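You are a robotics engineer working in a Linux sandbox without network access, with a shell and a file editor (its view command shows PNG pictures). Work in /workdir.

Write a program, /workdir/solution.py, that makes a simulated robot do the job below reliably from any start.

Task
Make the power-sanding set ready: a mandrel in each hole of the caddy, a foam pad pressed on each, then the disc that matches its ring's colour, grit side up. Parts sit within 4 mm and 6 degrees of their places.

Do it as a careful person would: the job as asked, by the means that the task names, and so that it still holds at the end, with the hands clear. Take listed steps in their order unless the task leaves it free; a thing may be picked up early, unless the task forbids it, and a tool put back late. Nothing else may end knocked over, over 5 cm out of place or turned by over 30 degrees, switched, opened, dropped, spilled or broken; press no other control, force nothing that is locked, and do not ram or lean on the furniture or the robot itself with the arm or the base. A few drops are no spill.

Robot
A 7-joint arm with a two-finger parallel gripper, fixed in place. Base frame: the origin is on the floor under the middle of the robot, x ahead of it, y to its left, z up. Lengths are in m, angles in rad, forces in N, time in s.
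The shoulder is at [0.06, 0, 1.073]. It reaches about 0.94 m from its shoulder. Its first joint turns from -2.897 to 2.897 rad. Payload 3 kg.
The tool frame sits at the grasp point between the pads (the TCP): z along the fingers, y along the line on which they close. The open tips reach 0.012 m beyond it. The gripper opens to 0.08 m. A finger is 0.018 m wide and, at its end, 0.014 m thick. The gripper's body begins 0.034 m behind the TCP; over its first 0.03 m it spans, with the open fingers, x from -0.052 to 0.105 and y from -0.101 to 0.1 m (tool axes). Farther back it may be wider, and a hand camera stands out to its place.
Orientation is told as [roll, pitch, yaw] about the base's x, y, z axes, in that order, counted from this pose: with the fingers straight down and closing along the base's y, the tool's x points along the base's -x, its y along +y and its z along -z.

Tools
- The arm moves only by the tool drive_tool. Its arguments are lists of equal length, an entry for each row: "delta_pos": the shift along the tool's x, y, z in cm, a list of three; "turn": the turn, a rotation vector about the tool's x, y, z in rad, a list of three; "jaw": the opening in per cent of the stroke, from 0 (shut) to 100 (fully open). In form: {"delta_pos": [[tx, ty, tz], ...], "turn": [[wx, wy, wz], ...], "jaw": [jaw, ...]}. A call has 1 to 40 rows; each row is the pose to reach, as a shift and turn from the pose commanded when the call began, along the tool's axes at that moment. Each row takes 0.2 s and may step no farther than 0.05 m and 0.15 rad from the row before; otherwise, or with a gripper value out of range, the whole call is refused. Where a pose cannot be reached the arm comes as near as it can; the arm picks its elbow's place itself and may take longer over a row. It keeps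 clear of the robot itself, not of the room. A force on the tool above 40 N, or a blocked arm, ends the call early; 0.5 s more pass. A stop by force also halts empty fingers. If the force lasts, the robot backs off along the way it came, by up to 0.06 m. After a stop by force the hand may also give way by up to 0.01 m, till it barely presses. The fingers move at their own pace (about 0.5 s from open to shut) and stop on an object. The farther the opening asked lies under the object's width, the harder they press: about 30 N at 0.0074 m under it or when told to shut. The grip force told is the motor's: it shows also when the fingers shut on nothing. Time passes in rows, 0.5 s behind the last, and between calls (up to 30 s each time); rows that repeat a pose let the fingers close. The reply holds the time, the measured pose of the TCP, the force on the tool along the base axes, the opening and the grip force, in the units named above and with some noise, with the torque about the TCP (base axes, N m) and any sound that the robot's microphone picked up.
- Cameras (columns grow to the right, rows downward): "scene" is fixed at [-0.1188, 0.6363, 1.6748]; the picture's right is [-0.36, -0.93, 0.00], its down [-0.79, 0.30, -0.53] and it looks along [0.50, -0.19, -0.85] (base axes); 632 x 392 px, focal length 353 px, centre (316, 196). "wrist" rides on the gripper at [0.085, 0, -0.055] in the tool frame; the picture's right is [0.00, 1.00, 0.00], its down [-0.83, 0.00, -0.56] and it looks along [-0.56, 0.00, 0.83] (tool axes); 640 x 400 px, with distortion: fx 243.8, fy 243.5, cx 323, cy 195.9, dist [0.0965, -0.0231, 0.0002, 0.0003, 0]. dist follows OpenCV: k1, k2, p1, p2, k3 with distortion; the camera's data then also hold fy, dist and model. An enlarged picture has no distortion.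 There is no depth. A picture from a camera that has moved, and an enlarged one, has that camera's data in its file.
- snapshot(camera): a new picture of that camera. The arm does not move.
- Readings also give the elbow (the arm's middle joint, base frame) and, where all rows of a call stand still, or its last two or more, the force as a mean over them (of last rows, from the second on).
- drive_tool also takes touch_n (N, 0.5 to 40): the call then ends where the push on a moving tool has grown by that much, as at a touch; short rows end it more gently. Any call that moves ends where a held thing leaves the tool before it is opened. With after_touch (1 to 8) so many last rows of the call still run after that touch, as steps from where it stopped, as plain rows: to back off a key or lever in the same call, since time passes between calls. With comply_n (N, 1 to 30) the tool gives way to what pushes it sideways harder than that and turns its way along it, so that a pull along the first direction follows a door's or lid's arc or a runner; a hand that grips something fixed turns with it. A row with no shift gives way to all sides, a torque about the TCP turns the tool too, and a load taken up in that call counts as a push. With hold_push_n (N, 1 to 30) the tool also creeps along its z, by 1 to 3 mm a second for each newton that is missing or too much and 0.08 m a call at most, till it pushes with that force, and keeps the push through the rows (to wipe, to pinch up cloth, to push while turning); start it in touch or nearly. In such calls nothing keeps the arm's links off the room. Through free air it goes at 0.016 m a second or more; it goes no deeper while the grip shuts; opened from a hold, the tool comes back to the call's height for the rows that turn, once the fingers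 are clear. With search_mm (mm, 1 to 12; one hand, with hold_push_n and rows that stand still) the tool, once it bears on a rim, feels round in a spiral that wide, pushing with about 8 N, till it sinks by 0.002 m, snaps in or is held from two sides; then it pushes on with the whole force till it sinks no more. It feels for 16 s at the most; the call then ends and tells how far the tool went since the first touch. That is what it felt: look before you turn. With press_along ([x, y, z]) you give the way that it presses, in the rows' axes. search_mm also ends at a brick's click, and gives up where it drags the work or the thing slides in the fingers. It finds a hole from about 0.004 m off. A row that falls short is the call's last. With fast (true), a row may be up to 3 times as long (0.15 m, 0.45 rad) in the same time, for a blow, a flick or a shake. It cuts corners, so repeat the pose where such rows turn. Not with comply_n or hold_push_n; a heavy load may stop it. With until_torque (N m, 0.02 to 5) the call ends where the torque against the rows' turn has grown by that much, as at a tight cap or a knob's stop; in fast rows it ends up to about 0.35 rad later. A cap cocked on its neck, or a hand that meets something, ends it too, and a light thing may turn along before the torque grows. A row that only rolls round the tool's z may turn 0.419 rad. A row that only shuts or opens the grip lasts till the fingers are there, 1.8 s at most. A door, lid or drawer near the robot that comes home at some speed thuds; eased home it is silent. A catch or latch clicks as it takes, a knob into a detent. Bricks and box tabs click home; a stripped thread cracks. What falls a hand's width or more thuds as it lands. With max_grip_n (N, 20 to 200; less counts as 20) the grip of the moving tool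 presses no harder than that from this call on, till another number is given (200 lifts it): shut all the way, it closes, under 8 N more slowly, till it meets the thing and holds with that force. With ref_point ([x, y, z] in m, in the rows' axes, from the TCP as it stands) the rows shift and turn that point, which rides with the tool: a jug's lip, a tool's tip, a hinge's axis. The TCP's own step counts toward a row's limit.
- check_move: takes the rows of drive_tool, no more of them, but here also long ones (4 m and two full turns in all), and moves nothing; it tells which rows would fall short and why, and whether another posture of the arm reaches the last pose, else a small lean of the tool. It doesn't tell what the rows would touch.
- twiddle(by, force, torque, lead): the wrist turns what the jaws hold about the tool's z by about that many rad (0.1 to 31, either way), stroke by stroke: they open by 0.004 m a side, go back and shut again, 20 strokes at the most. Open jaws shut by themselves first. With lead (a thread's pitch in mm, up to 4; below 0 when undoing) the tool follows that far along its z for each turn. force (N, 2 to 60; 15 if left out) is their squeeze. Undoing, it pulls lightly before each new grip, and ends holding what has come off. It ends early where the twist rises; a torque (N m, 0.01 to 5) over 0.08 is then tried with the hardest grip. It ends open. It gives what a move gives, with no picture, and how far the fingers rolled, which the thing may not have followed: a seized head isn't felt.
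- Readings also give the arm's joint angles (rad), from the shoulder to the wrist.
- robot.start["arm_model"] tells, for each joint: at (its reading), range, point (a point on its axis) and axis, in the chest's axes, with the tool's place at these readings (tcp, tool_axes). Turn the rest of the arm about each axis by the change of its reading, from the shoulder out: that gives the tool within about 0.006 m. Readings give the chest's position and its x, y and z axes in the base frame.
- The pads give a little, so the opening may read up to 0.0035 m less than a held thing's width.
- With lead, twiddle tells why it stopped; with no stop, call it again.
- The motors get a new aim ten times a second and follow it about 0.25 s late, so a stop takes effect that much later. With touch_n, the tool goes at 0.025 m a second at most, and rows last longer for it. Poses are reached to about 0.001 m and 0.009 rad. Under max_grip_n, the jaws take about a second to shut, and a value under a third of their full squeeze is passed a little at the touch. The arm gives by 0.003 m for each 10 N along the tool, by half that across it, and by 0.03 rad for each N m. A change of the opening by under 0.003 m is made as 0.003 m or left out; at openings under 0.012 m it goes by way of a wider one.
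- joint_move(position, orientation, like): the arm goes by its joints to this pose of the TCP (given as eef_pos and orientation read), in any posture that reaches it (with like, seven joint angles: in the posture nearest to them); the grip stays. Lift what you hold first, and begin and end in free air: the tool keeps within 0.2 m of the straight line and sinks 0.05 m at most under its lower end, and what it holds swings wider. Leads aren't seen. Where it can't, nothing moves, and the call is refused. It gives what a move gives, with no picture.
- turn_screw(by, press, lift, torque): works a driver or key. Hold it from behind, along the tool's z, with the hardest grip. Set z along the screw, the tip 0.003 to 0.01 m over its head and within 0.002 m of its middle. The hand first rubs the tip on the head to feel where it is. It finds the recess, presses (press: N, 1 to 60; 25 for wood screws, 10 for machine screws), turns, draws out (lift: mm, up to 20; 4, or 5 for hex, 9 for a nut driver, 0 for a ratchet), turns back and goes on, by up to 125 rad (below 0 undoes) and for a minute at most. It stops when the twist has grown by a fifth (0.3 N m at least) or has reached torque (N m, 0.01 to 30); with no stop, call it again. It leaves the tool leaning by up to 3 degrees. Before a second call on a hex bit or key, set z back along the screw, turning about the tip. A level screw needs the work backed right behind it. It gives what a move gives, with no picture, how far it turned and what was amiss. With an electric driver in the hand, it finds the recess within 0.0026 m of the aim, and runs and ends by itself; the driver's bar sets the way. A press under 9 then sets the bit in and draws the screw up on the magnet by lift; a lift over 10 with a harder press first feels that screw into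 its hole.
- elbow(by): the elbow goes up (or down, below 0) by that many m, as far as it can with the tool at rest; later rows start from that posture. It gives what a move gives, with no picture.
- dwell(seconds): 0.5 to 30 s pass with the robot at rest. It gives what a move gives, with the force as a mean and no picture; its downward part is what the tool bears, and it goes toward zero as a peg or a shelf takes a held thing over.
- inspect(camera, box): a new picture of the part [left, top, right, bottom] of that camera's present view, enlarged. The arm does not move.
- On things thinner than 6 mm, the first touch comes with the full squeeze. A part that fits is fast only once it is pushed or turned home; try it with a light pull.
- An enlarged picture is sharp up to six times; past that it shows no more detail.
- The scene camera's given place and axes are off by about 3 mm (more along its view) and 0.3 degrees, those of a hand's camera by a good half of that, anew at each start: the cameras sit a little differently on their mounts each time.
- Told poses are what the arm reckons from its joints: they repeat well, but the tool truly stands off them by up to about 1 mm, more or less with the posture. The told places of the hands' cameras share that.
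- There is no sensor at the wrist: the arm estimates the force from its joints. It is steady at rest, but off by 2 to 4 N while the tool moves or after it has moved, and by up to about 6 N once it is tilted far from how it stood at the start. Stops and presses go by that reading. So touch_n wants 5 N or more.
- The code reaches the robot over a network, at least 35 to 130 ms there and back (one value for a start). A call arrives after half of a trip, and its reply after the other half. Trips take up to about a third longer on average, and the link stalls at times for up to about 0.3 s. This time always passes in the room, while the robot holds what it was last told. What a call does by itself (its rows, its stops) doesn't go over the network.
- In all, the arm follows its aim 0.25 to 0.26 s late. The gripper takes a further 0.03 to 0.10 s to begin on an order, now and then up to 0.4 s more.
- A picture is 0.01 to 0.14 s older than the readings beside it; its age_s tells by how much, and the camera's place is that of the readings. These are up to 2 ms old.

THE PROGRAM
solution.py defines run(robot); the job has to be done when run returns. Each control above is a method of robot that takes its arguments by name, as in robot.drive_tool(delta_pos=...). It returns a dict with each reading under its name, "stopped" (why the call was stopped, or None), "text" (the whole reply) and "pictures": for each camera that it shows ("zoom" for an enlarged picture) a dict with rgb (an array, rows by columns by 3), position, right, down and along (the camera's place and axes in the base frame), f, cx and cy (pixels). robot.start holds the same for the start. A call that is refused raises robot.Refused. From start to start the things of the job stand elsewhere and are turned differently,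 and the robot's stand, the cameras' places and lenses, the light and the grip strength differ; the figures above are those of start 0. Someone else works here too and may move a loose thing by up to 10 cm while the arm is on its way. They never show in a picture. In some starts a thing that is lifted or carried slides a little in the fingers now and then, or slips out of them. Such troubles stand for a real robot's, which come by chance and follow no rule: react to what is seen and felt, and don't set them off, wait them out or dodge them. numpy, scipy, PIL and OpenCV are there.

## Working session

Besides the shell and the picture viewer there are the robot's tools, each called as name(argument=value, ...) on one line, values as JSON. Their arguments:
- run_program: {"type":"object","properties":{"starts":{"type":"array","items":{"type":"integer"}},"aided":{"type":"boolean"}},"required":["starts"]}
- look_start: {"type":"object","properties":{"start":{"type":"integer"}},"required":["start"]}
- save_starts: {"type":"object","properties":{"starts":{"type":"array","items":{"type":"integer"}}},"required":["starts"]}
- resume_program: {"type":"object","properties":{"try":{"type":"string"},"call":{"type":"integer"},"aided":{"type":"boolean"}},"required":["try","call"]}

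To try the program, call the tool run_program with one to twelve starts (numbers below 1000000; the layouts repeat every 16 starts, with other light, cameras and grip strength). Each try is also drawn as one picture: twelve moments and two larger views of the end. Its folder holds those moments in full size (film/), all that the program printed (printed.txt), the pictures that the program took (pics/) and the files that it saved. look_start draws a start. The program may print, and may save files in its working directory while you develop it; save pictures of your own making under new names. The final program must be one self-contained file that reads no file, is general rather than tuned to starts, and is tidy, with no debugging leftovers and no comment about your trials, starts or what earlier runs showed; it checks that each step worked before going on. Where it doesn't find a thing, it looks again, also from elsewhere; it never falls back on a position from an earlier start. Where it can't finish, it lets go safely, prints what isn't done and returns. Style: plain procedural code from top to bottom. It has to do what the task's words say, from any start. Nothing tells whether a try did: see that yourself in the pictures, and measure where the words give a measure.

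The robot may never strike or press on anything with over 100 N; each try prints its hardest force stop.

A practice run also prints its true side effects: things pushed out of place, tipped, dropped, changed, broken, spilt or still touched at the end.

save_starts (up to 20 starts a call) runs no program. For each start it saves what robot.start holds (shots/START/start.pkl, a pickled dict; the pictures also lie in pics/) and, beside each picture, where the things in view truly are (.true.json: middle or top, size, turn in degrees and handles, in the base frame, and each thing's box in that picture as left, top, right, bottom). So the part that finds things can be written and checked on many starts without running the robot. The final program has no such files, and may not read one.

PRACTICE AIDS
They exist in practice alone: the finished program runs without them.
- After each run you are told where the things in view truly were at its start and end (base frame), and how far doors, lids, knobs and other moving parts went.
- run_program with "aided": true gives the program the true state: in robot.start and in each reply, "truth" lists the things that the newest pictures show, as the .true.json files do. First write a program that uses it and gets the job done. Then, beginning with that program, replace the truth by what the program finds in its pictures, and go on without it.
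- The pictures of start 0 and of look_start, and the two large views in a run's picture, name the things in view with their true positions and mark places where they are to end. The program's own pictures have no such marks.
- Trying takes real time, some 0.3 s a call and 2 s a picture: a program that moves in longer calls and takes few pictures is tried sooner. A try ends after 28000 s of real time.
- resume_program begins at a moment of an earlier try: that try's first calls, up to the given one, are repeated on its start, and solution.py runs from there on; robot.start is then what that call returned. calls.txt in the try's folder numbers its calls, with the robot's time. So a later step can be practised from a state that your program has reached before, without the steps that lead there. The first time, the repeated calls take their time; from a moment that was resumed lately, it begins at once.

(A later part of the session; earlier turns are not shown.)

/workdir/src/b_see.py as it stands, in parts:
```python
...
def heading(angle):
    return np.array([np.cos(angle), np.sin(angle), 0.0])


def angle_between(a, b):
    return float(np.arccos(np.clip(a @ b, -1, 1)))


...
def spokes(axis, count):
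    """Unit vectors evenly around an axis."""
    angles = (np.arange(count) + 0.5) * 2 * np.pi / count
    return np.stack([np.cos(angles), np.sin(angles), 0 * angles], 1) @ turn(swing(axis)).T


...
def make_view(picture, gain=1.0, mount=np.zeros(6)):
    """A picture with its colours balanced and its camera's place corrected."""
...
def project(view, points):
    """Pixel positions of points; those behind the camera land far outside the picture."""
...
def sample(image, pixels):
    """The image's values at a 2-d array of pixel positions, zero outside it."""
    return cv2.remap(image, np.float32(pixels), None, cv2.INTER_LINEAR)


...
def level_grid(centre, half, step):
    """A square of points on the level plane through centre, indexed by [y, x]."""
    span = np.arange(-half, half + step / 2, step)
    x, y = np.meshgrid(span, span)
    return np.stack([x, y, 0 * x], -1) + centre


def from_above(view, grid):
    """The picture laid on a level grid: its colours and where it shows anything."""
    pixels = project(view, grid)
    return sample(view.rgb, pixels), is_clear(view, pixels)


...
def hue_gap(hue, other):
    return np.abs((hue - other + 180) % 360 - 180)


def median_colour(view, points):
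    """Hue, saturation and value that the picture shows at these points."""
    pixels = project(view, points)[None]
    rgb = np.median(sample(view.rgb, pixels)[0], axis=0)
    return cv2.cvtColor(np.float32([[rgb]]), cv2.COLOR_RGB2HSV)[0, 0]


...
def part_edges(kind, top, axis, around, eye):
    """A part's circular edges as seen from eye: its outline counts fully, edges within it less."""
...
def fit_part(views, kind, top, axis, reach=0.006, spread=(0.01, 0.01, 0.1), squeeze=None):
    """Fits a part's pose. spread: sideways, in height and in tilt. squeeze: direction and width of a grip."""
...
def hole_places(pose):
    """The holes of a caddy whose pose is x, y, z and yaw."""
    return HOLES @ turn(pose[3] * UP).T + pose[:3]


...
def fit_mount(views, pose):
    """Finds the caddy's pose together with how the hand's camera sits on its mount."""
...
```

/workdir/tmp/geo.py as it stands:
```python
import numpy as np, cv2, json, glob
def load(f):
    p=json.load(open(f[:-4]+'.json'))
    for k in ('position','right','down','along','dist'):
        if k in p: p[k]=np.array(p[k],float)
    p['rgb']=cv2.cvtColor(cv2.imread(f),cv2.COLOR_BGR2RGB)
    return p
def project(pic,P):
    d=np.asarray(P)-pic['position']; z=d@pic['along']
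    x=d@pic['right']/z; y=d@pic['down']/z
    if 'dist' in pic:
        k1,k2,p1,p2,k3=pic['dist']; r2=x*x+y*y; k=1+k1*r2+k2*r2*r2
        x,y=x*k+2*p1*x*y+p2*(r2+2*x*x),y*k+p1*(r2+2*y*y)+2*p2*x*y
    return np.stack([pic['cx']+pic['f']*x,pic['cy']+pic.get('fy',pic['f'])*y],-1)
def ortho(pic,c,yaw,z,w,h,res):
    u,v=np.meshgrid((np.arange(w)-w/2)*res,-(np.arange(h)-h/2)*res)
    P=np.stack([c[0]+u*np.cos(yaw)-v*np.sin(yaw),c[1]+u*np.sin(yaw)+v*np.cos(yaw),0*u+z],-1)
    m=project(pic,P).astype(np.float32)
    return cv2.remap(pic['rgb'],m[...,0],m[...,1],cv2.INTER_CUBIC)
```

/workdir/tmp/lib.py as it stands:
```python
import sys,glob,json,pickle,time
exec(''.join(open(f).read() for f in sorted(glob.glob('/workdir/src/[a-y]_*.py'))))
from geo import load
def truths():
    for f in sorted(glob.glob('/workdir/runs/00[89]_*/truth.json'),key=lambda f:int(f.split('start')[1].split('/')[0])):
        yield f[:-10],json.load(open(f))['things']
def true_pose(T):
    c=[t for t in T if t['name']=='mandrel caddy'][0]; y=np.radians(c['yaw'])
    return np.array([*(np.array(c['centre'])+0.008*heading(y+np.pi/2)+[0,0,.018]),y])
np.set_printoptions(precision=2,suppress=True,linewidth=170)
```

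View /workdir/tmp/a.png

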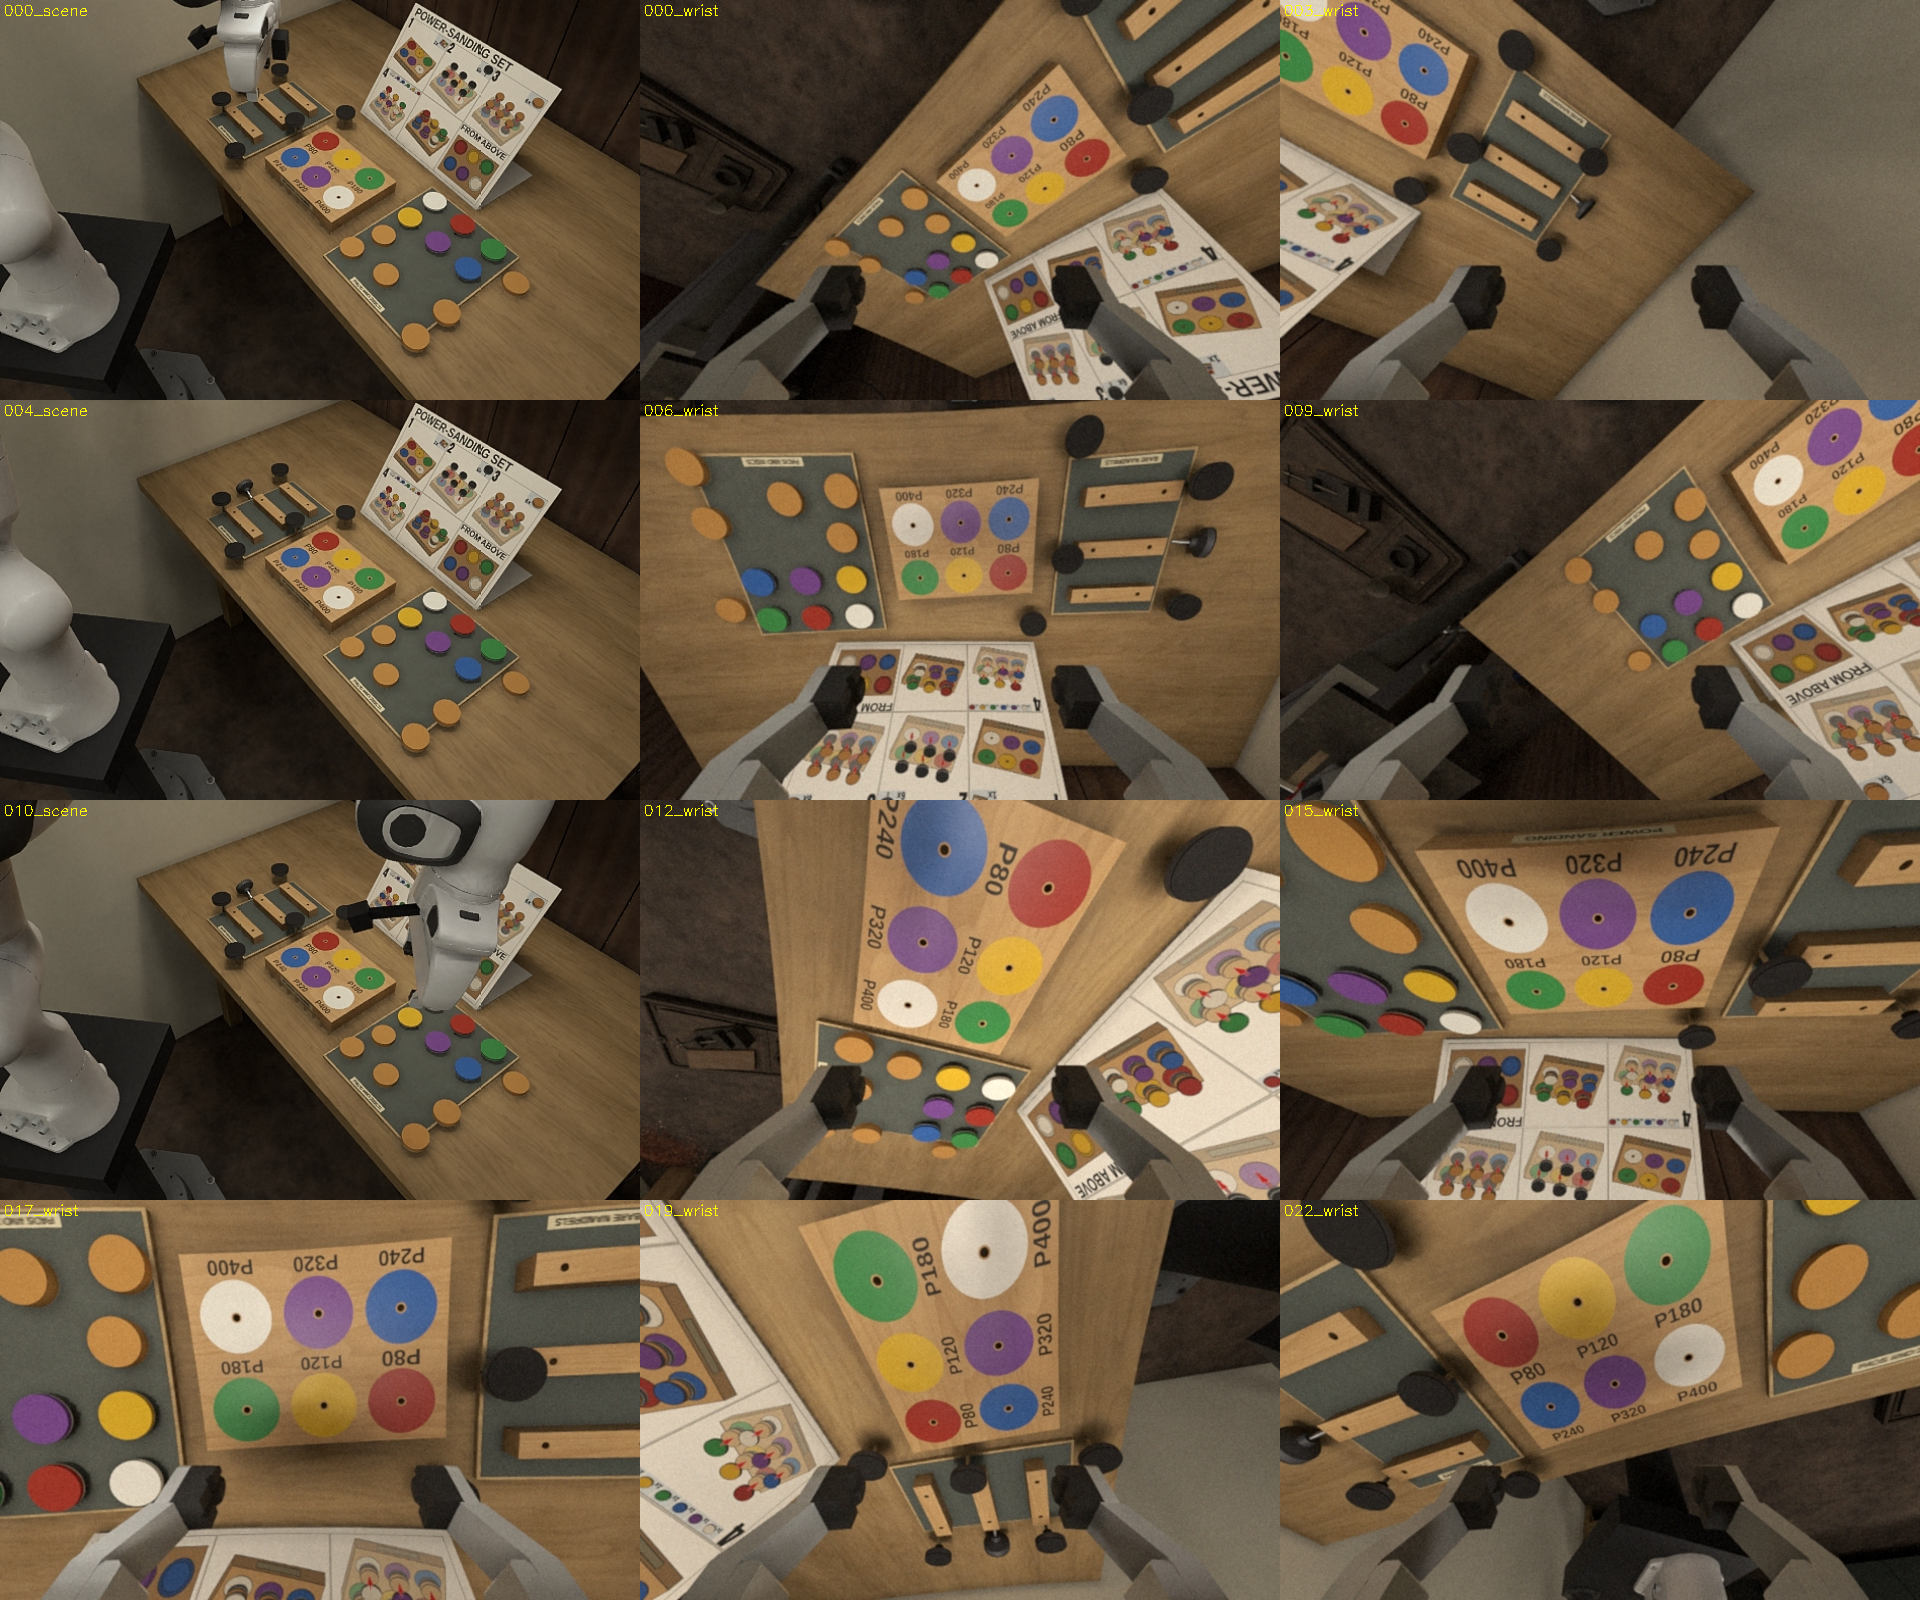

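```bash
cd /workdir/tmp && ls ../runs/009_start9/pics ../runs/009_start12/pics | tr '\n' ' '; echo; f=$(ls ../runs/009_start9/pics/*zoom.json | head -1); cat $f; echo; cat $(ls ../runs/009_start9/pics/*wrist.json | sed -n 10p); echo; cat ../runs/009_start9/printed.txt | head -20; ls ../runs/009_start9
```

```text
../runs/009_start12/pics: 000_scene.json 000_scene.png 000_wrist.json 000_wrist.png 003_wrist.json 003_wrist.png 004_scene.json 004_scene.png 006_wrist.json 006_wrist.png 009_wrist.json 009_wrist.png 010_scene.json 010_scene.png 012_wrist.json 012_wrist.png 015_wrist.json 015_wrist.png 017_wrist.json 017_wrist.png 019_wrist.json 019_wrist.png 022_wrist.json 022_wrist.png 026_zoom.json 026_zoom.png 028_wrist.json 028_wrist.png 029_zoom.json 029_zoom.png 032_wrist.json 032_wrist.png 033_zoom.json 033_zoom.png 035_wrist.json 035_wrist.png 036_zoom.json 036_zoom.png  ../runs/009_start9/pics: 000_scene.json 000_scene.png 000_wrist.json 000_wrist.png 003_wrist.json 003_wrist.png 004_scene.json 004_scene.png 006_wrist.json 006_wrist.png 009_wrist.json 009_wrist.png 010_scene.json 010_scene.png 012_wrist.json 012_wrist.png 015_wrist.json 015_wrist.png 017_wrist.json 017_wrist.png 019_wrist.json 019_wrist.png 022_wrist.json 022_wrist.png 026_zoom.json 026_zoom.png 028_wrist.json 028_wrist.png 029_zoom.json 029_zoom.png 032_wrist.json 032_wrist.png 033_zoom.json 033_zoom.png 035_wrist.json 035_wrist.png 036_zoom.json 036_zoom.png 039_wrist.json 039_wrist.png 040_zoom.json 040_zoom.png 042_wrist.json 042_wrist.png 043_zoom.json 043_zoom.png 
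{"position": [0.5766, -0.4122, 1.5917], "right": [0.9907, 0.1358, 0.0], "down": [0.1017, -0.742, -0.6627], "along": [-0.09, 0.6565, -0.7489], "f": 1668.7, "cx": -27.3, "cy": 527.4, "age_s": 0.105}
{"position": [0.2074, 0.5991, 0.9212], "right": [-0.9709, 0.2394, 0.0068], "down": [0.2018, 0.8023, 0.5619], "along": [0.1291, 0.5469, -0.8272], "f": 243.8, "cx": 323.0, "cy": 195.9, "fy": 243.5, "dist": [0.0965, -0.0231, 0.0002, 0.0003, 0], "model": "radial", "age_s": 0.096}
calls.txt
film
film.png
pics
printed.txt
solution.py
truth.json
```

```bash
cd /workdir/tmp && cat ../runs/009_start9/pics/029_zoom.json; echo; sed -n '/^def run/,$p' ../runs/009_start9/solution.py; cat > t2.py <<'E'
from lib import *
import os
KIND={'sanding mandrel':'mandrel','foam pad':'pad','abrasive disc':'disc'}
def draw(view,rec,img,col=(0,255,0)):
    P,D,W=part_edges(rec.kind,rec.top,rec.axis,spokes(rec.axis,72),view.eye)
    for p,w in zip(project(view,P),W):
        if w>0: cv2.circle(img,tuple(np.int32(p*16)),20,col,-1,cv2.LINE_AA,4)
if __name__=='__main__':
  rng=np.random.default_rng(0); ims=[]
  for d,T in truths():
    ws=sorted(glob.glob(d+'pics/*wrist.png'))
    if len(ws)<10: continue
    pose,m,sh=fit_mount([make_view(load(f)) for f in ws[4:9]],true_pose(T))
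    for f in ws[9:]:
        n=int(os.path.basename(f)[:3]); z=d+'pics/%03d_zoom.png'%(n+1)
        pz=load(z); v=make_view(pz,1,m); w=make_view(load(f),1,m)
        t=min([t for t in T if t['name'] in KIND],key=lambda t:np.linalg.norm(project(v,np.array(t['centre']))-np.array(pz['rgb'].shape[1::-1])/2))
        top=np.array([*t['centre'][:2],t['foot_top_z'][1]]); k=KIND[t['name']]
        t0=time.time()
        s=top+rng.normal(0,.002,3)
        r=fit_part([v],k,s,UP,spread=(.01,.01,.2)); r2=fit_part([w],k,r.top,r.axis,0.002)
        mid=r.top-r.axis*(0.0235 if k=='mandrel' else PROFILE[k][1][1]/2)
        print(d[-8:],k,t['tilt'],'err',(mid-t['centre'])*1e3,'tilt %.1f sh %.2f'%(np.degrees(angle_between(r.axis,UP)),r.share),'wide',(r2.top-r.top)*1e3@v.axes.T,'%.2fs'%(time.time()-t0))
        im=pz['rgb'].copy(); draw(v,r,im); ims.append(cv2.resize(im,(320,200),interpolation=cv2.INTER_AREA))
  while len(ims)%6: ims.append(ims[0]*0)
  cv2.imwrite('a.png',np.vstack([np.hstack(ims[i:i+6]) for i in range(0,len(ims),6)])[...,::-1])
E
python3 t2.py
```

```text
{"position": [0.2075, 0.5991, 0.9212], "right": [-0.9708, 0.2395, 0.0068], "down": [0.2019, 0.8022, 0.5619], "along": [0.1291, 0.547, -0.8271], "f": 793.5, "cx": 327.8, "cy": 292.4, "age_s": 0.099}
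def run(robot):
    a=Arm(robot); T=[]; log={}
    def keep(r,tag):
        log[tag]={k:r[k] for k in ('eef_pos','orientation','joint angles') if k in r}
        for t in r.get('truth') or []:
            if not any(u['name']==t['name'] and np.linalg.norm(np.subtract(u['centre'],t['centre']))<0.01 for u in T): T.append(t)
        return r
    keep(robot.start,'start')
    c=np.array([t for t in T if t['name']=='mandrel caddy'][0]['centre']); c[2]=0.776
    az=np.arctan2(c[1],c[0]-0.06)
    a.go(a.p+[0,0,0.08])
    for k,d in enumerate((0.65,0,-0.65)):
        y=az+d
        keep(a.go([0.06+0.58*np.cos(y),0.58*np.sin(y),1.13],ori(y,-0.22),hold=1),'m%d'%k)
        r=keep(robot.snapshot(camera='wrist'),'s')
        if k!=1: keep(robot.snapshot(camera='scene'),'s')
    for k,(d,l) in enumerate(((-1.2,0),(0,0.25),(0,-0.45),(1.4,0),(2.8,0))):
        R=ori(az+d,l)
        ray=R@np.array([-np.sin(0.42),0,np.cos(0.42)])
        keep(a.go(c-0.25*ray-R@[0.085,0,-0.055],R,hold=1),'c%d'%k)
        keep(robot.snapshot(camera='wrist'),'s')
    a.go(a.p+0.08*Z,ori(az+1.4,0))
    a.go(a.p,ori(az,0))
    sp=robot.start['pictures']['scene']
    e=np.array([np.cos(az),np.sin(az),0])
    keep(zoom_at(robot,'scene',c+0.27*e+0.08*Z,0.45,sp),'z')
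    parts=[t for t in T if t['name'] in ('foam pad','sanding mandrel','abrasive disc')]
    todo=[t for t in parts if t['tilt']>3]
    for n in ('foam pad','sanding mandrel'):
        todo+=sorted([t for t in parts if t['name']==n and t['tilt']<=3],key=lambda t:t['centre'][2])[:1]
    todo+=[[t for t in parts if t['name']=='abrasive disc'][int(c[0]*1000)%6]]
    for t in todo:
        P=np.array(t['centre']); y=np.arctan2(P[1],P[0]-0.06)
        far=np.hypot(P[1],P[0]-0.06)>0.76
        for d,l,h in ((0,0.3 if far else 0,0.11),)+(((0.9,-0.2,0.12),) if t['tilt']>3 and not far else ()):
            R=ori(y+d,l)
            r=a.go(P-h*R[:,2],R,hold=1)
            if np.linalg.norm(a.p-r['eef_pos'])>0.003: print(r['text']); a.sync()
            r=keep(robot.snapshot(camera='wrist'),'s')
            zoom_at(robot,'wrist',P,0.15,r['pictures']['wrist'])
    json.dump({'things':T,'log':log},open('truth.json','w'))
_start4/ pad 19 err [-0.07  0.08 -0.59] tilt 18.9 sh 0.97 wide [ 0.47 -0.47  1.45] 0.03s
_start4/ pad 19 err [-0.62 -0.35  0.02] tilt 7.9 sh 0.99 wide [ 0.02 -0.08  0.21] 0.03s
_start4/ pad 0 err [ 0.58 -0.62  0.05] tilt 0.1 sh 0.94 wide [-0.09  0.58  1.56] 0.03s
_start4/ mandrel 0 err [-0.07 -0.28 -0.14] tilt 0.6 sh 0.94 wide [ 0.1  -0.03  1.22] 0.04s
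_start4/ disc 0 err [-0.01 -0.4   0.42] tilt 0.2 sh 0.98 wide [0.16 0.02 0.72] 0.03s
_start5/ pad 13 err [-0.08 -0.06 -0.73] tilt 12.9 sh 0.98 wide [0.13 0.06 0.79] 0.03s
_start5/ pad 13 err [-0.37  0.17 -1.12] tilt 8.3 sh 0.91 wide [ 0.02 -0.03  0.95] 0.03s
_start5/ pad 16 err [ 0.23  0.38 -1.94] tilt 16.0 sh 0.97 wide [-0.    0.04  0.7 ] 0.03s
_start5/ pad 16 err [ 0.07  0.5  -2.06] tilt 9.6 sh 0.89 wide [-0.28  0.16  0.75] 0.03s
_start5/ pad 0 err [ 0.21  0.07 -0.93] tilt 0.2 sh 0.96 wide [0.03 0.06 0.74] 0.03s
_start5/ mandrel 0 err [-0.7   1.22 -0.85] tilt 0.2 sh 0.96 wide [ 0.1  -0.16  1.02] 0.04s
_start5/ disc 0 err [ 0.35  0.08 -1.12] tilt 1.2 sh 0.90 wide [-0.    0.04  0.05] 0.03s
_start6/ pad 0 err [ 0.41 -0.04 -1.39] tilt 0.4 sh 0.96 wide [0.06 0.06 0.28] 0.03s
_start6/ mandrel 0 err [ 0.49  0.49 -1.23] tilt 0.6 sh 0.96 wide [-0.02  0.28  1.39] 0.05s
_start6/ disc 0 err [-0.08  0.49 -0.59] tilt 0.2 sh 0.91 wide [-0.03  0.48  0.87] 0.03s
_start8/ pad 18 err [-0.76 -0.56 -0.69] tilt 18.0 sh 0.62 wide [0.03 0.05 0.23] 0.03s
_start8/ pad 18 err [-1.17 -0.62 -1.57] tilt 7.7 sh 0.76 wide [-0.11  0.14  0.22] 0.03s
_start8/ mandrel 68 err [ 0.41  1.15 16.34] tilt 3.3 sh 0.12 wide [-1.68 -0.81  1.51] 0.04s
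_start8/ mandrel 68 err [-0.86 -0.7  15.9 ] tilt 0.3 sh 0.08 wide [-0.33  0.24 -0.98] 0.04s
_start8/ pad 0 err [-0.72 -0.66 -1.04] tilt 0.1 sh 0.99 wide [0.09 0.02 0.81] 0.03s
_start8/ mandrel 0 err [ 0.04 -0.24 -0.81] tilt 0.1 sh 0.96 wide [-0.02 -0.17  1.49] 0.05s
_start8/ disc 0 err [ 1.21 -0.69 -1.09] tilt 0.9 sh 0.89 wide [0.04 0.07 0.92] 0.03s
_start9/ mandrel 67 err [ 3.33 -1.06 22.63] tilt 3.7 sh 0.31 wide [-0.34  1.09 -1.14] 0.04s
_start9/ mandrel 67 err [-7.02 -0.53 13.73] tilt 2.3 sh 0.12 wide [-0.36 -1.05  1.98] 0.04s
_start9/ pad 0 err [-0.38 -0.43 -1.43] tilt 0.2 sh 0.93 wide [ 0.19 -0.09  1.  ] 0.03s
_start9/ mandrel 0 err [-0.04  0.4  -1.34] tilt 0.4 sh 0.93 wide [ 0.15 -0.15  1.93] 0.04s
_start9/ disc 0 err [-0.91 -0.23 -0.87] tilt 0.3 sh 0.90 wide [0.03 0.63 0.41] 0.03s
start10/ pad 0 err [-0.39 -0.72 -0.67] tilt 0.2 sh 0.90 wide [0.04 0.81 1.97] 0.03sTraceback (most recent call last):
  File "/workdir/tmp/t2.py", line 16, in <module>
    pz=load(z); v=make_view(pz,1,m); w=make_view(load(f),1,m)
  File "/workdir/tmp/geo.py", line 3, in load
    p=json.load(open(f[:-4]+'.json'))
                ~~~~^^^^^^^^^^^^^^^^
FileNotFoundError: [Errno 2] No such file or directory: '/workdir/runs/009_start10/pics/033_zoom.json'
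```

View /workdir/tmp/a.png

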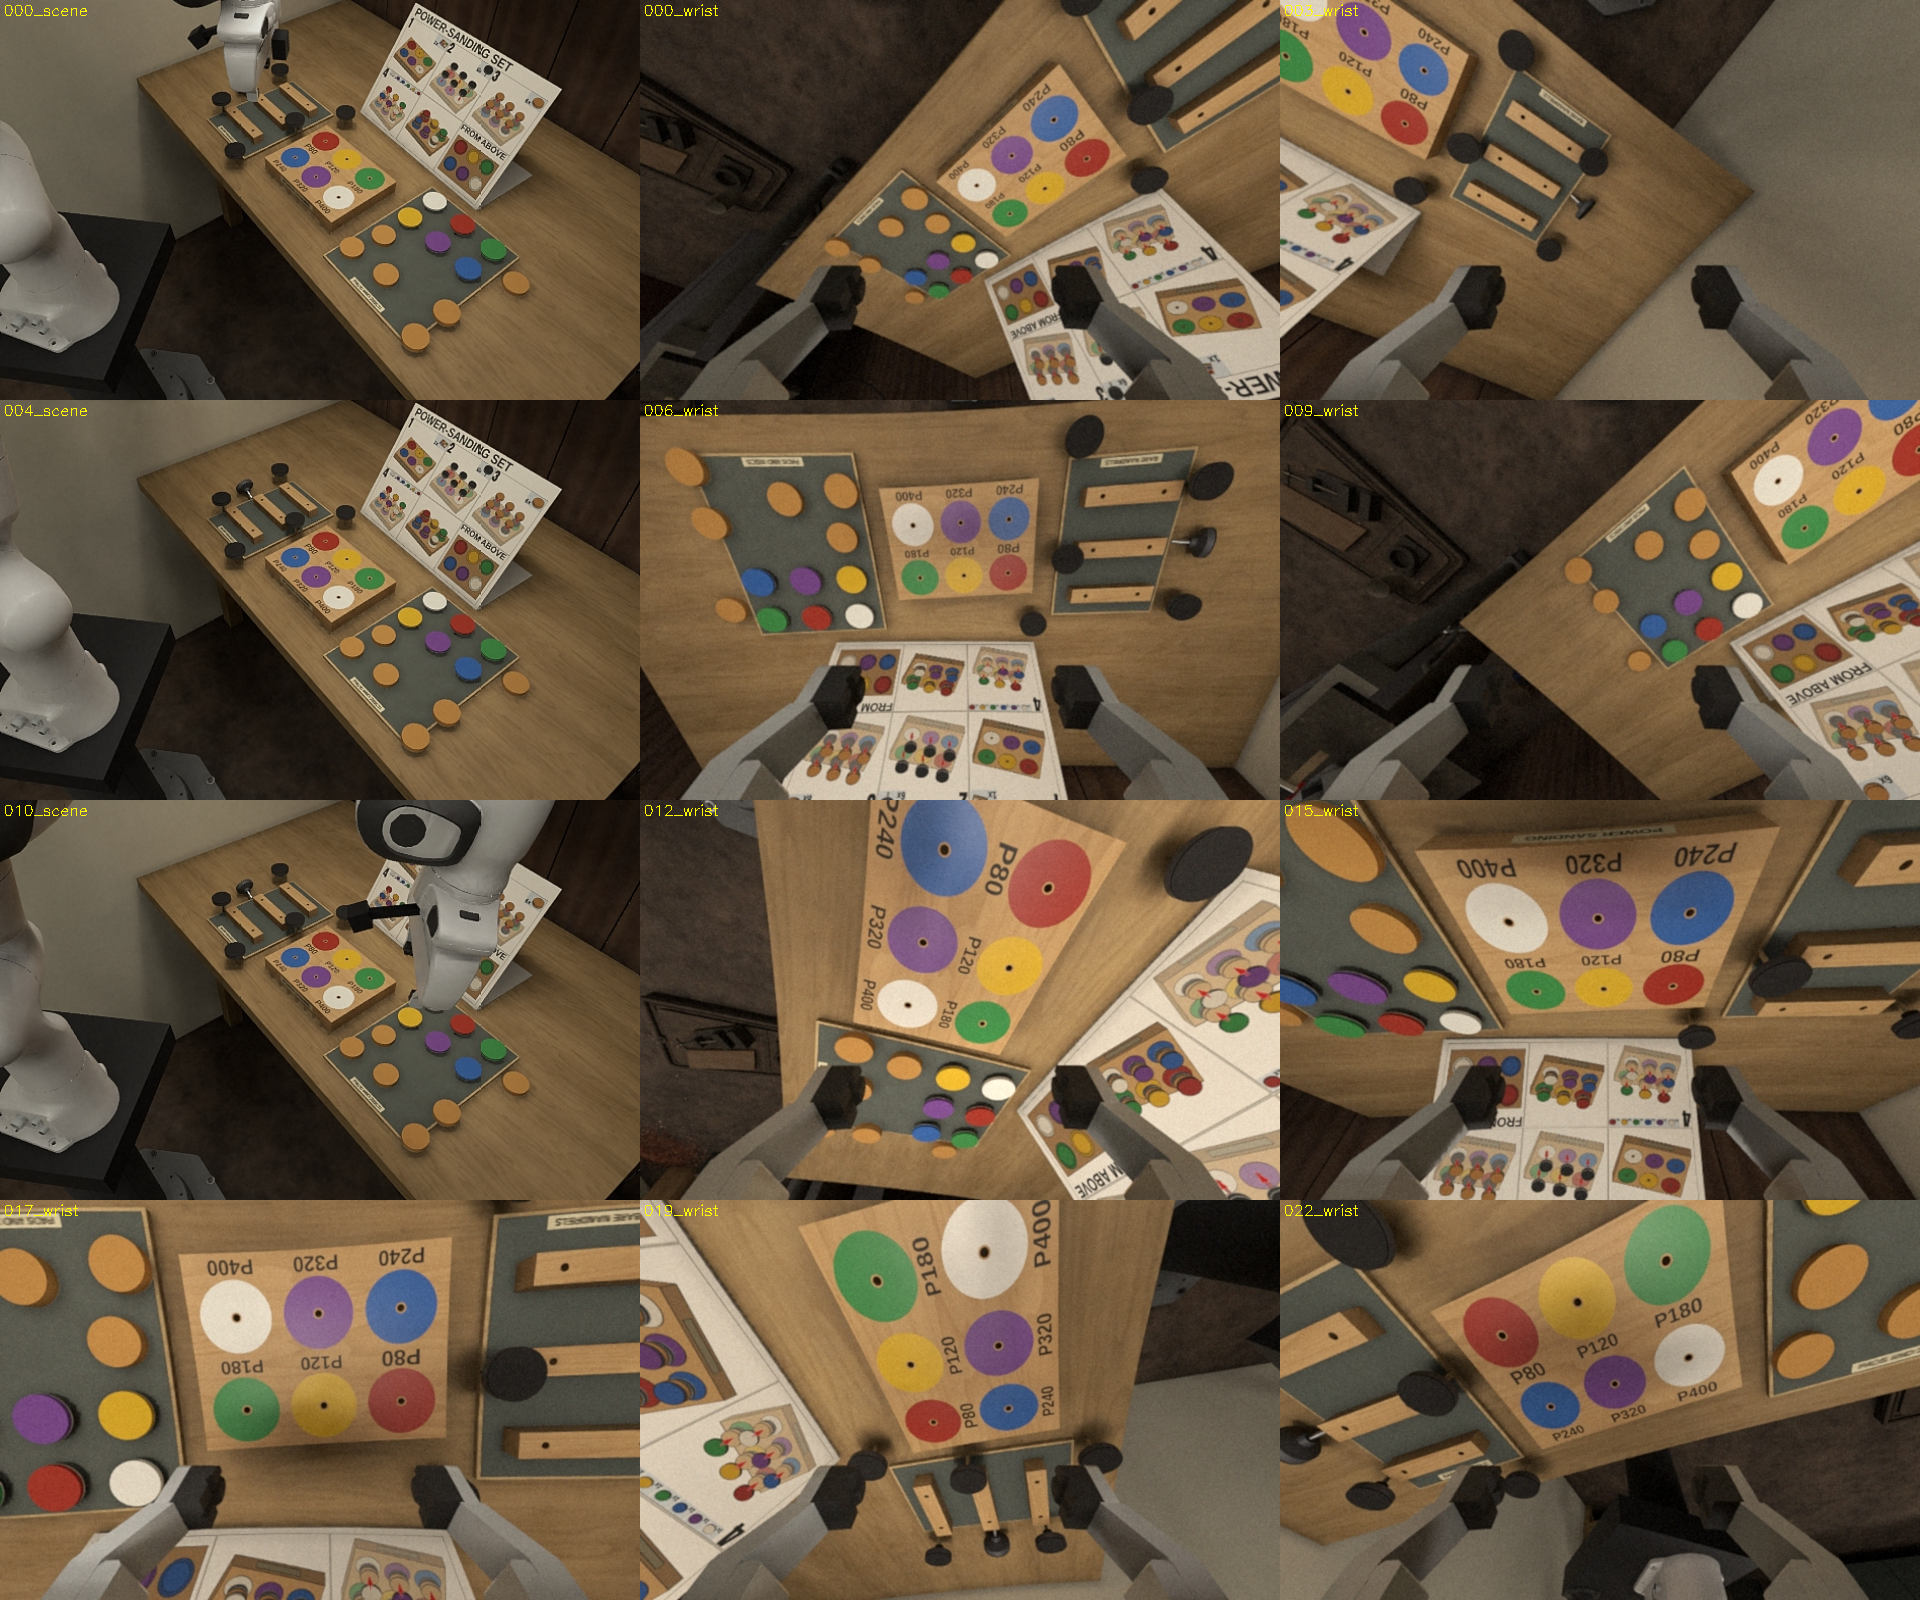

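```bash
cd /workdir/tmp && for r in 006_start0 007_start0 010_start0; do echo $r; ls ../runs/$r/pics | grep png | tr '\n' ' '; echo; done; cut -c1-170 ../runs/006_start0/printed.txt | head -40; cut -c1-120 ../runs/006_start0/calls.txt | head -30
```

```text
006_start0
000_scene.png 000_wrist.png 002_wrist.png 003_zoom.png 008_wrist.png 009_zoom.png 015_wrist.png 016_zoom.png 019_wrist.png 020_zoom.png 024_wrist.png 025_zoom.png 027_wrist.png 028_zoom.png 030_wrist.png 031_zoom.png 034_wrist.png 035_zoom.png 037_wrist.png 038_zoom.png 048_wrist.png 049_zoom.png 050_zoom.png 052_wrist.png 053_zoom.png 058_wrist.png 059_zoom.png 066_wrist.png 067_zoom.png 071_wrist.png 072_zoom.png 074_wrist.png 075_zoom.png 079_wrist.png 080_zoom.png 093_wrist.png 094_zoom.png 098_wrist.png 099_zoom.png 102_wrist.png 103_zoom.png 110_wrist.png 111_zoom.png 113_wrist.png 114_zoom.png 117_wrist.png 118_zoom.png 121_wrist.png 122_zoom.png 135_wrist.png 136_zoom.png 141_wrist.png 142_zoom.png 
007_start0
000_scene.png 000_wrist.png 003_scene.png 007_wrist.png 008_zoom.png 012_wrist.png 013_zoom.png 015_wrist.png 016_zoom.png 018_wrist.png 019_zoom.png 022_wrist.png 023_zoom.png 025_wrist.png 026_zoom.png 028_wrist.png 029_zoom.png 040_wrist.png 041_zoom.png 055_wrist.png 056_zoom.png 057_zoom.png 
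010_start0
000_scene.png 000_wrist.png 003_scene.png 073_wrist.png 075_zoom.png 079_wrist.png 080_zoom.png 092_wrist.png 093_zoom.png 
hover 2.2 [0.2585, 0.4898, 0.8564] [0.0, 0.0, 0.792] F [2.3, 0.6, 1.4] T [-0.13, 0.14, 0.03] w 0.068 0.0 | None {}
     sanding mandrel [0.258, 0.49, 0.763] 0 [0.74, 0.787]
down 3.7 [0.2582, 0.4907, 0.788] [0.0, -0.004, 0.787] F [0.0, -0.4, 1.9] T [0.01, 0.0, 0.15] w 0.068 0.1 | None {}
close 62 5.2 [0.2577, 0.4901, 0.788] [0.0, -0.004, 0.787] F [-0.2, 0.1, 1.5] T [-0.12, -0.05, 0.15] w 0.05 0.0 | None {'mean force': [-0.22, -0.14, 1.52]}
close 58 6.6 [0.2577, 0.4901, 0.788] [0.0, -0.004, 0.787] F [-0.3, -0.1, 1.6] T [-0.1, -0.06, 0.16] w 0.0461 0.1 | None {'mean force': [-0.26, -0.06, 1.5]}
close 54 8.1 [0.2577, 0.4901, 0.788] [0.0, -0.004, 0.787] F [-0.2, 0.0, 1.5] T [-0.11, -0.05, 0.16] w 0.043 0.0 | None {'mean force': [-0.26, -0.06, 1.51]}
close 50 9.5 [0.2577, 0.49, 0.788] [0.0, -0.004, 0.787] F [-0.3, -0.1, 1.6] T [-0.1, -0.07, 0.15] w 0.04 0.0 | None {'mean force': [-0.27, -0.05, 1.5]}
close 45 10.8 [0.2577, 0.49, 0.788] [0.0, -0.004, 0.787] F [-0.4, 0.0, 1.5] T [-0.12, -0.08, 0.15] w 0.036 0.0 | None {'mean force': [-0.28, -0.05, 1.52]}
close 40 12.2 [0.2577, 0.4901, 0.788] [0.0, -0.004, 0.787] F [-0.2, -0.1, 1.6] T [-0.09, -0.05, 0.15] w 0.032 0.1 | None {'mean force': [-0.27, -0.03, 1.51]}
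close 30 13.9 [0.2577, 0.4901, 0.788] [0.0, -0.004, 0.787] F [-0.4, 0.1, 1.5] T [-0.12, -0.07, 0.16] w 0.0239 0.1 | None {'mean force': [-0.28, -0.06, 1.49]}
close 0 15.5 [0.2577, 0.4901, 0.788] [0.0, -0.004, 0.787] F [-0.4, 0.1, 1.5] T [-0.12, -0.07, 0.15] w 0.0 23.1 | None {'mean force': [-0.29, -0.06, 1.48]}
close 45 17.2 [0.2577, 0.4901, 0.788] [0.0, -0.004, 0.787] F [-0.3, 0.0, 1.4] T [-0.11, -0.07, 0.15] w 0.036 0.1 | None {'mean force': [-0.29, -0.05, 1.47]}
lift 18.3 [0.258, 0.4901, 0.8774] [0.0, -0.003, 0.789] F [0.5, -0.1, -0.3] T [-0.01, 0.17, -0.11] w 0.036 0.0 | None {}
over 19.8 [0.3861, 0.5604, 0.8514] [0.0, 0.002, 0.787] F [0.3, 0.7, 1.3] T [-0.2, 0.12, 0.07] w 0.036 0.1 | None {}
over 20.7 [0.3855, 0.561, 0.828] [0.0, -0.004, 0.789] F [1.3, -0.2, 0.5] T [-0.02, 0.14, 0.09] w 0.036 0.0 | None {}
in 23.1 [0.3855, 0.5609, 0.7881] [0.0, -0.004, 0.789] F [0.6, -0.8, 3.6] T [-0.18, 0.24, 0.09] w 0.036 0.1 | None {}
stopped stopped in row 5: the force on the tool passed its limit at 40 N (the readings are from after the stop); the commanded pose is now the measured one
clock: 26.9
eef_pos: [0.3859, 0.5636, 0.7883]
orientation: [0.0, -0.002, 0.787]
force: [0.5, 1.0, -0.2]
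mean force: [0.17, -0.83, 7.36]
torque: [-0.2, 0.1, 0.26]
gripper_width: 0.036
gripper_force: 0.0
joint angles: [0.7, 0.764, 0.37, 1.778, -0.414, 0.674, 0.513]
elbow: [0.251, 0.199, 1.2479]
joints allow a turn about the tool's z of: [2.269, -4.538]
the tool went since the first touch: [0.0006, 0.0027, 0.0]
chest position: [-0.0, -0.0001, 1.073]
chest axes: [[1.0, 0.0, 0.0], [0.0, 1.0, 0.0], [0.0, 0.0, 1.0]]
stops so far: 1, the hardest at 40 N
stopped in row 5: the force on the tool passed its limit at 40 N (the readings are from after the stop); the commanded pose is now the measured one
pull 28.2 [0.3861, 0.5635, 0.7895] [0.0, -0.003, 0.787] F [0.5, 1.4, 0.4] T [-0.22, 0.12, 0.14] w 0.036 0.0 | None {'mean force': [0.55, 1.38, 0.29], 'stops so far': '1, 
pull 29.3 [0.3859, 0.5637, 0.7917] [0.0, -0.003, 0.787] F [0.2, 1.8, -0.2] T [-0.3, 0.05, 0.0] w 0.036 0.1 | None {'mean force': [0.22, 1.84, -0.22], 'stops so far': '1, 
pull 30.5 [0.3859, 0.5639, 0.7936] [0.0, -0.003, 0.787] F [-0.2, 1.6, -0.5] T [-0.25, 0.06, 0.05] w 0.036 0.1 | None {'mean force': [-0.09, 1.67, -0.51], 'stops so far': 
pull 31.6 [0.386, 0.5637, 0.7955] [0.0, -0.003, 0.787] F [0.4, 0.9, -0.2] T [-0.21, 0.19, -0.01] w 0.036 0.0 | None {'mean force': [0.42, 0.99, -0.18], 'stops so far': '1
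in 32.6 [0.3865, 0.5612, 0.7883] [0.0, -0.005, 0.789] F [0.4, 2.7, 3.5] T [-0.29, 0.07, 0.17] w 0.036 0.3 | None {'stops so far': '1, the hardest at 40 N'}
open 34.5 [0.3864, 0.5611, 0.7882] [0.0, -0.002, 0.789] F [0.2, 1.0, 0.7] T [-0.22, 0.14, 0.12] w 0.0641 0.1 | None {'mean force': [0.27, 1.3, 0.56], 'stops so far': '1, 
up 35.5 [0.3863, 0.5601, 0.8651] [0.0, -0.003, 0.787] F [0.5, -0.7, -0.6] T [0.01, 0.13, 0.04] w 0.0641 0.1 | None {'stops so far': '1, the hardest at 40 N'}
1 2.2 s drive_tool
2 2.2 s snapshot
3 2.3 s inspect
4 3.7 s drive_tool
5 5.2 s drive_tool
6 6.6 s drive_tool
7 6.7 s snapshot
8 6.8 s inspect
9 8.1 s drive_tool
10 9.5 s drive_tool
11 10.8 s drive_tool
12 12.2 s drive_tool
13 12.3 s snapshot
14 12.4 s inspect
15 13.9 s drive_tool
16 15.5 s drive_tool
17 15.6 s snapshot
18 15.6 s inspect
19 17.2 s drive_tool
20 18.3 s drive_tool
21 18.4 s snapshot
22 18.5 s inspect
23 19.8 s drive_tool
24 19.9 s snapshot
25 20.0 s inspect
26 20.7 s drive_tool
27 20.8 s snapshot
28 20.9 s inspect
29 23.1 s drive_tool
30 23.2 s snapshot
```

```bash
cd /workdir/tmp && cat > t3.py <<'E'
from lib import *
KIND={'sanding mandrel':'mandrel','foam pad':'pad','abrasive disc':'disc'}
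S={}
for d,T in truths():
    ws=sorted(glob.glob(d+'pics/*wrist.png'))
    cal=[make_view(load(f)) for f in ws[4:9]]
    pose,m,sh=fit_mount(cal,true_pose(T))
    H=hole_places(pose)
    cols=np.array([[np.median(sample(v.rgb,project(v,h+0.02*spokes(UP,24))[None])[0],0) for h in H] for v in cal])
    white=np.median(cols[:,5]/cols[:,5].mean(1,keepdims=True),0); gain=1/white
    print(d[-8:],white,cols[:,5].max(),end=' | ')
    for i,n in enumerate(['r','y','g','b','p','w']):
        for c in cols[:,i]: S.setdefault('ring '+n,[]).append(cv2.cvtColor(np.float32([[c*gain]]),cv2.COLOR_RGB2HSV)[0,0])
    for f in ws[1:4]:
        v=make_view(load(f),gain,m)
        g=level_grid(pose[:3]-0.036*UP,0.6,0.004); rgb,seen=from_above(v,g); hsv=cv2.cvtColor(rgb,cv2.COLOR_RGB2HSV)
        wood=seen&(hue_gap(hsv[...,0],33)<14)&(hsv[...,1]>0.2)&(hsv[...,2]>0.3)
        ref=np.median(hsv[wood],0); S.setdefault('table',[]).append(ref)
        for t in T:
            if t['name'] not in KIND or t['tilt']>30: continue
            top=np.array([*t['centre'][:2],t['foot_top_z'][1]]); P=top+0.012*spokes(UP,12); px=project(v,P)
            if (px<3).any() or (px>[636,260]).any(): continue
            c=median_colour(v,P); k=KIND[t['name']]
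            if k=='disc': k+=' '+('white' if c[1]<.2 else min(HUES,key=lambda n:hue_gap(c[0],HUES[n])))
            S.setdefault(k,[]).append([c[0],c[1],c[2]/ref[2],c[0]-ref[0],c[1]-ref[1]])
        for t in T:
            if 'tray' in t['name'] or 'mat' in t['name']:
                y=np.radians(t['yaw']); P=np.array([np.array([*t['centre'][:2],.749])+a*t['size'][0]*heading(y)+b*t['size'][1]*heading(y+np.pi/2) for a in np.linspace(-.4,.4,9) for b in np.linspace(-.4,.4,9)])
                px=project(v,P)
                if (px<3).any() or (px>[636,260]).any(): continue
                c=median_colour(v,P); S.setdefault('mat',[]).append([c[0],c[1],c[2]/ref[2]])
print()
for k in sorted(S):
    a=np.array(S[k]); a[:,0]=(a[:,0]+30)%360-30; print(k,len(a),a.min(0),np.median(a,0),a.max(0))
print(set(t['name'] for t in T))
E
python3 t3.py
```

```text
_start0/ [1.04 1.   0.95] 0.9965694 | _start1/ [1.02 1.01 0.96] 0.8633403 | _start2/ [1.04 1.01 0.94] 0.80541337 | _start3/ [1.07 1.03 0.91] 0.9463257 | _start4/ [1.03 1.02 0.95] 0.97705853 | _start5/ [1.05 1.01 0.94] 0.75736856 | _start6/ [1.04 1.   0.96] 0.79667974 | _start8/ [1.03 1.02 0.95] 0.9989464 | _start9/ [1.08 1.01 0.91] 0.9325819 | start10/ [1.01 1.03 0.97] 0.9859352 | start11/ [1.09 1.01 0.9 ] 0.9252871 | start12/ [1.01 1.01 0.97] 0.912488 | start13/ [1.05 1.01 0.93] 0.9764632 | start14/ [1.   1.01 0.99] 0.9964777 | start15/ [0.97 1.03 1.  ] 0.88982344 | 
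disc blue 30 [217.66   0.67   1.09 183.32   0.27] [218.37   0.68   1.32 184.42   0.29] [218.96   0.69   1.4  185.27   0.32]
disc green 28 [130.18   0.54   0.95  96.27   0.14] [132.14   0.55   1.05  98.08   0.16] [133.85   0.56   1.1   99.24   0.18]
disc purple 30 [270.36   0.5    1.04 235.75   0.1 ] [272.24   0.51   1.18 238.24   0.12] [273.92   0.52   1.25 240.27   0.14]
disc red 30 [  4.61   0.68   1.14 -30.02   0.3 ] [  5.02   0.7    1.21 -28.98   0.31] [  5.69   0.72   1.26 -28.25   0.32]
disc white 12 [174.44   0.01   1.68 140.52  -0.4 ] [204.99   0.01   1.74 171.27  -0.38] [226.06   0.02   1.85 192.42  -0.36]
disc yellow 30 [45.89  0.71  1.48 11.54  0.34] [46.2   0.76  1.61 12.26  0.37] [52.66  0.77  1.75 18.33  0.38]
mandrel 146 [-29.86   0.01   0.23 -31.24  -0.38] [272.96   0.03   0.29 250.69  -0.36] [329.64   0.06   0.38 324.17  -0.31]
pad 144 [31.63  0.54  1.11 -2.38  0.16] [33.38  0.57  1.37 -0.67  0.18] [34.22  0.59  1.56  0.24  0.2 ]
ring b 75 [217.24   0.42   0.35] [219.02   0.62   0.61] [221.42   0.69   0.82]
ring g 75 [130.4    0.34   0.33] [134.01   0.47   0.53] [138.06   0.56   0.68]
ring p 75 [266.93   0.32   0.36] [271.19   0.43   0.53] [274.18   0.5    0.75]
ring r 75 [-1.97  0.37  0.36] [3.16 0.61 0.55] [5.1  0.72 0.8 ]
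ring w 75 [-25.86   0.     0.52] [120.03   0.     0.78] [327.38   0.04   1.01]
ring y 75 [43.14  0.48  0.51] [44.73  0.66  0.73] [47.52  0.76  0.96]
table 45 [33.42  0.37  0.41] [34.13  0.39  0.48] [34.77  0.41  0.62]
{'sanding mandrel', 'foam pad', 'abrasive disc', 'mandrel caddy'}
```

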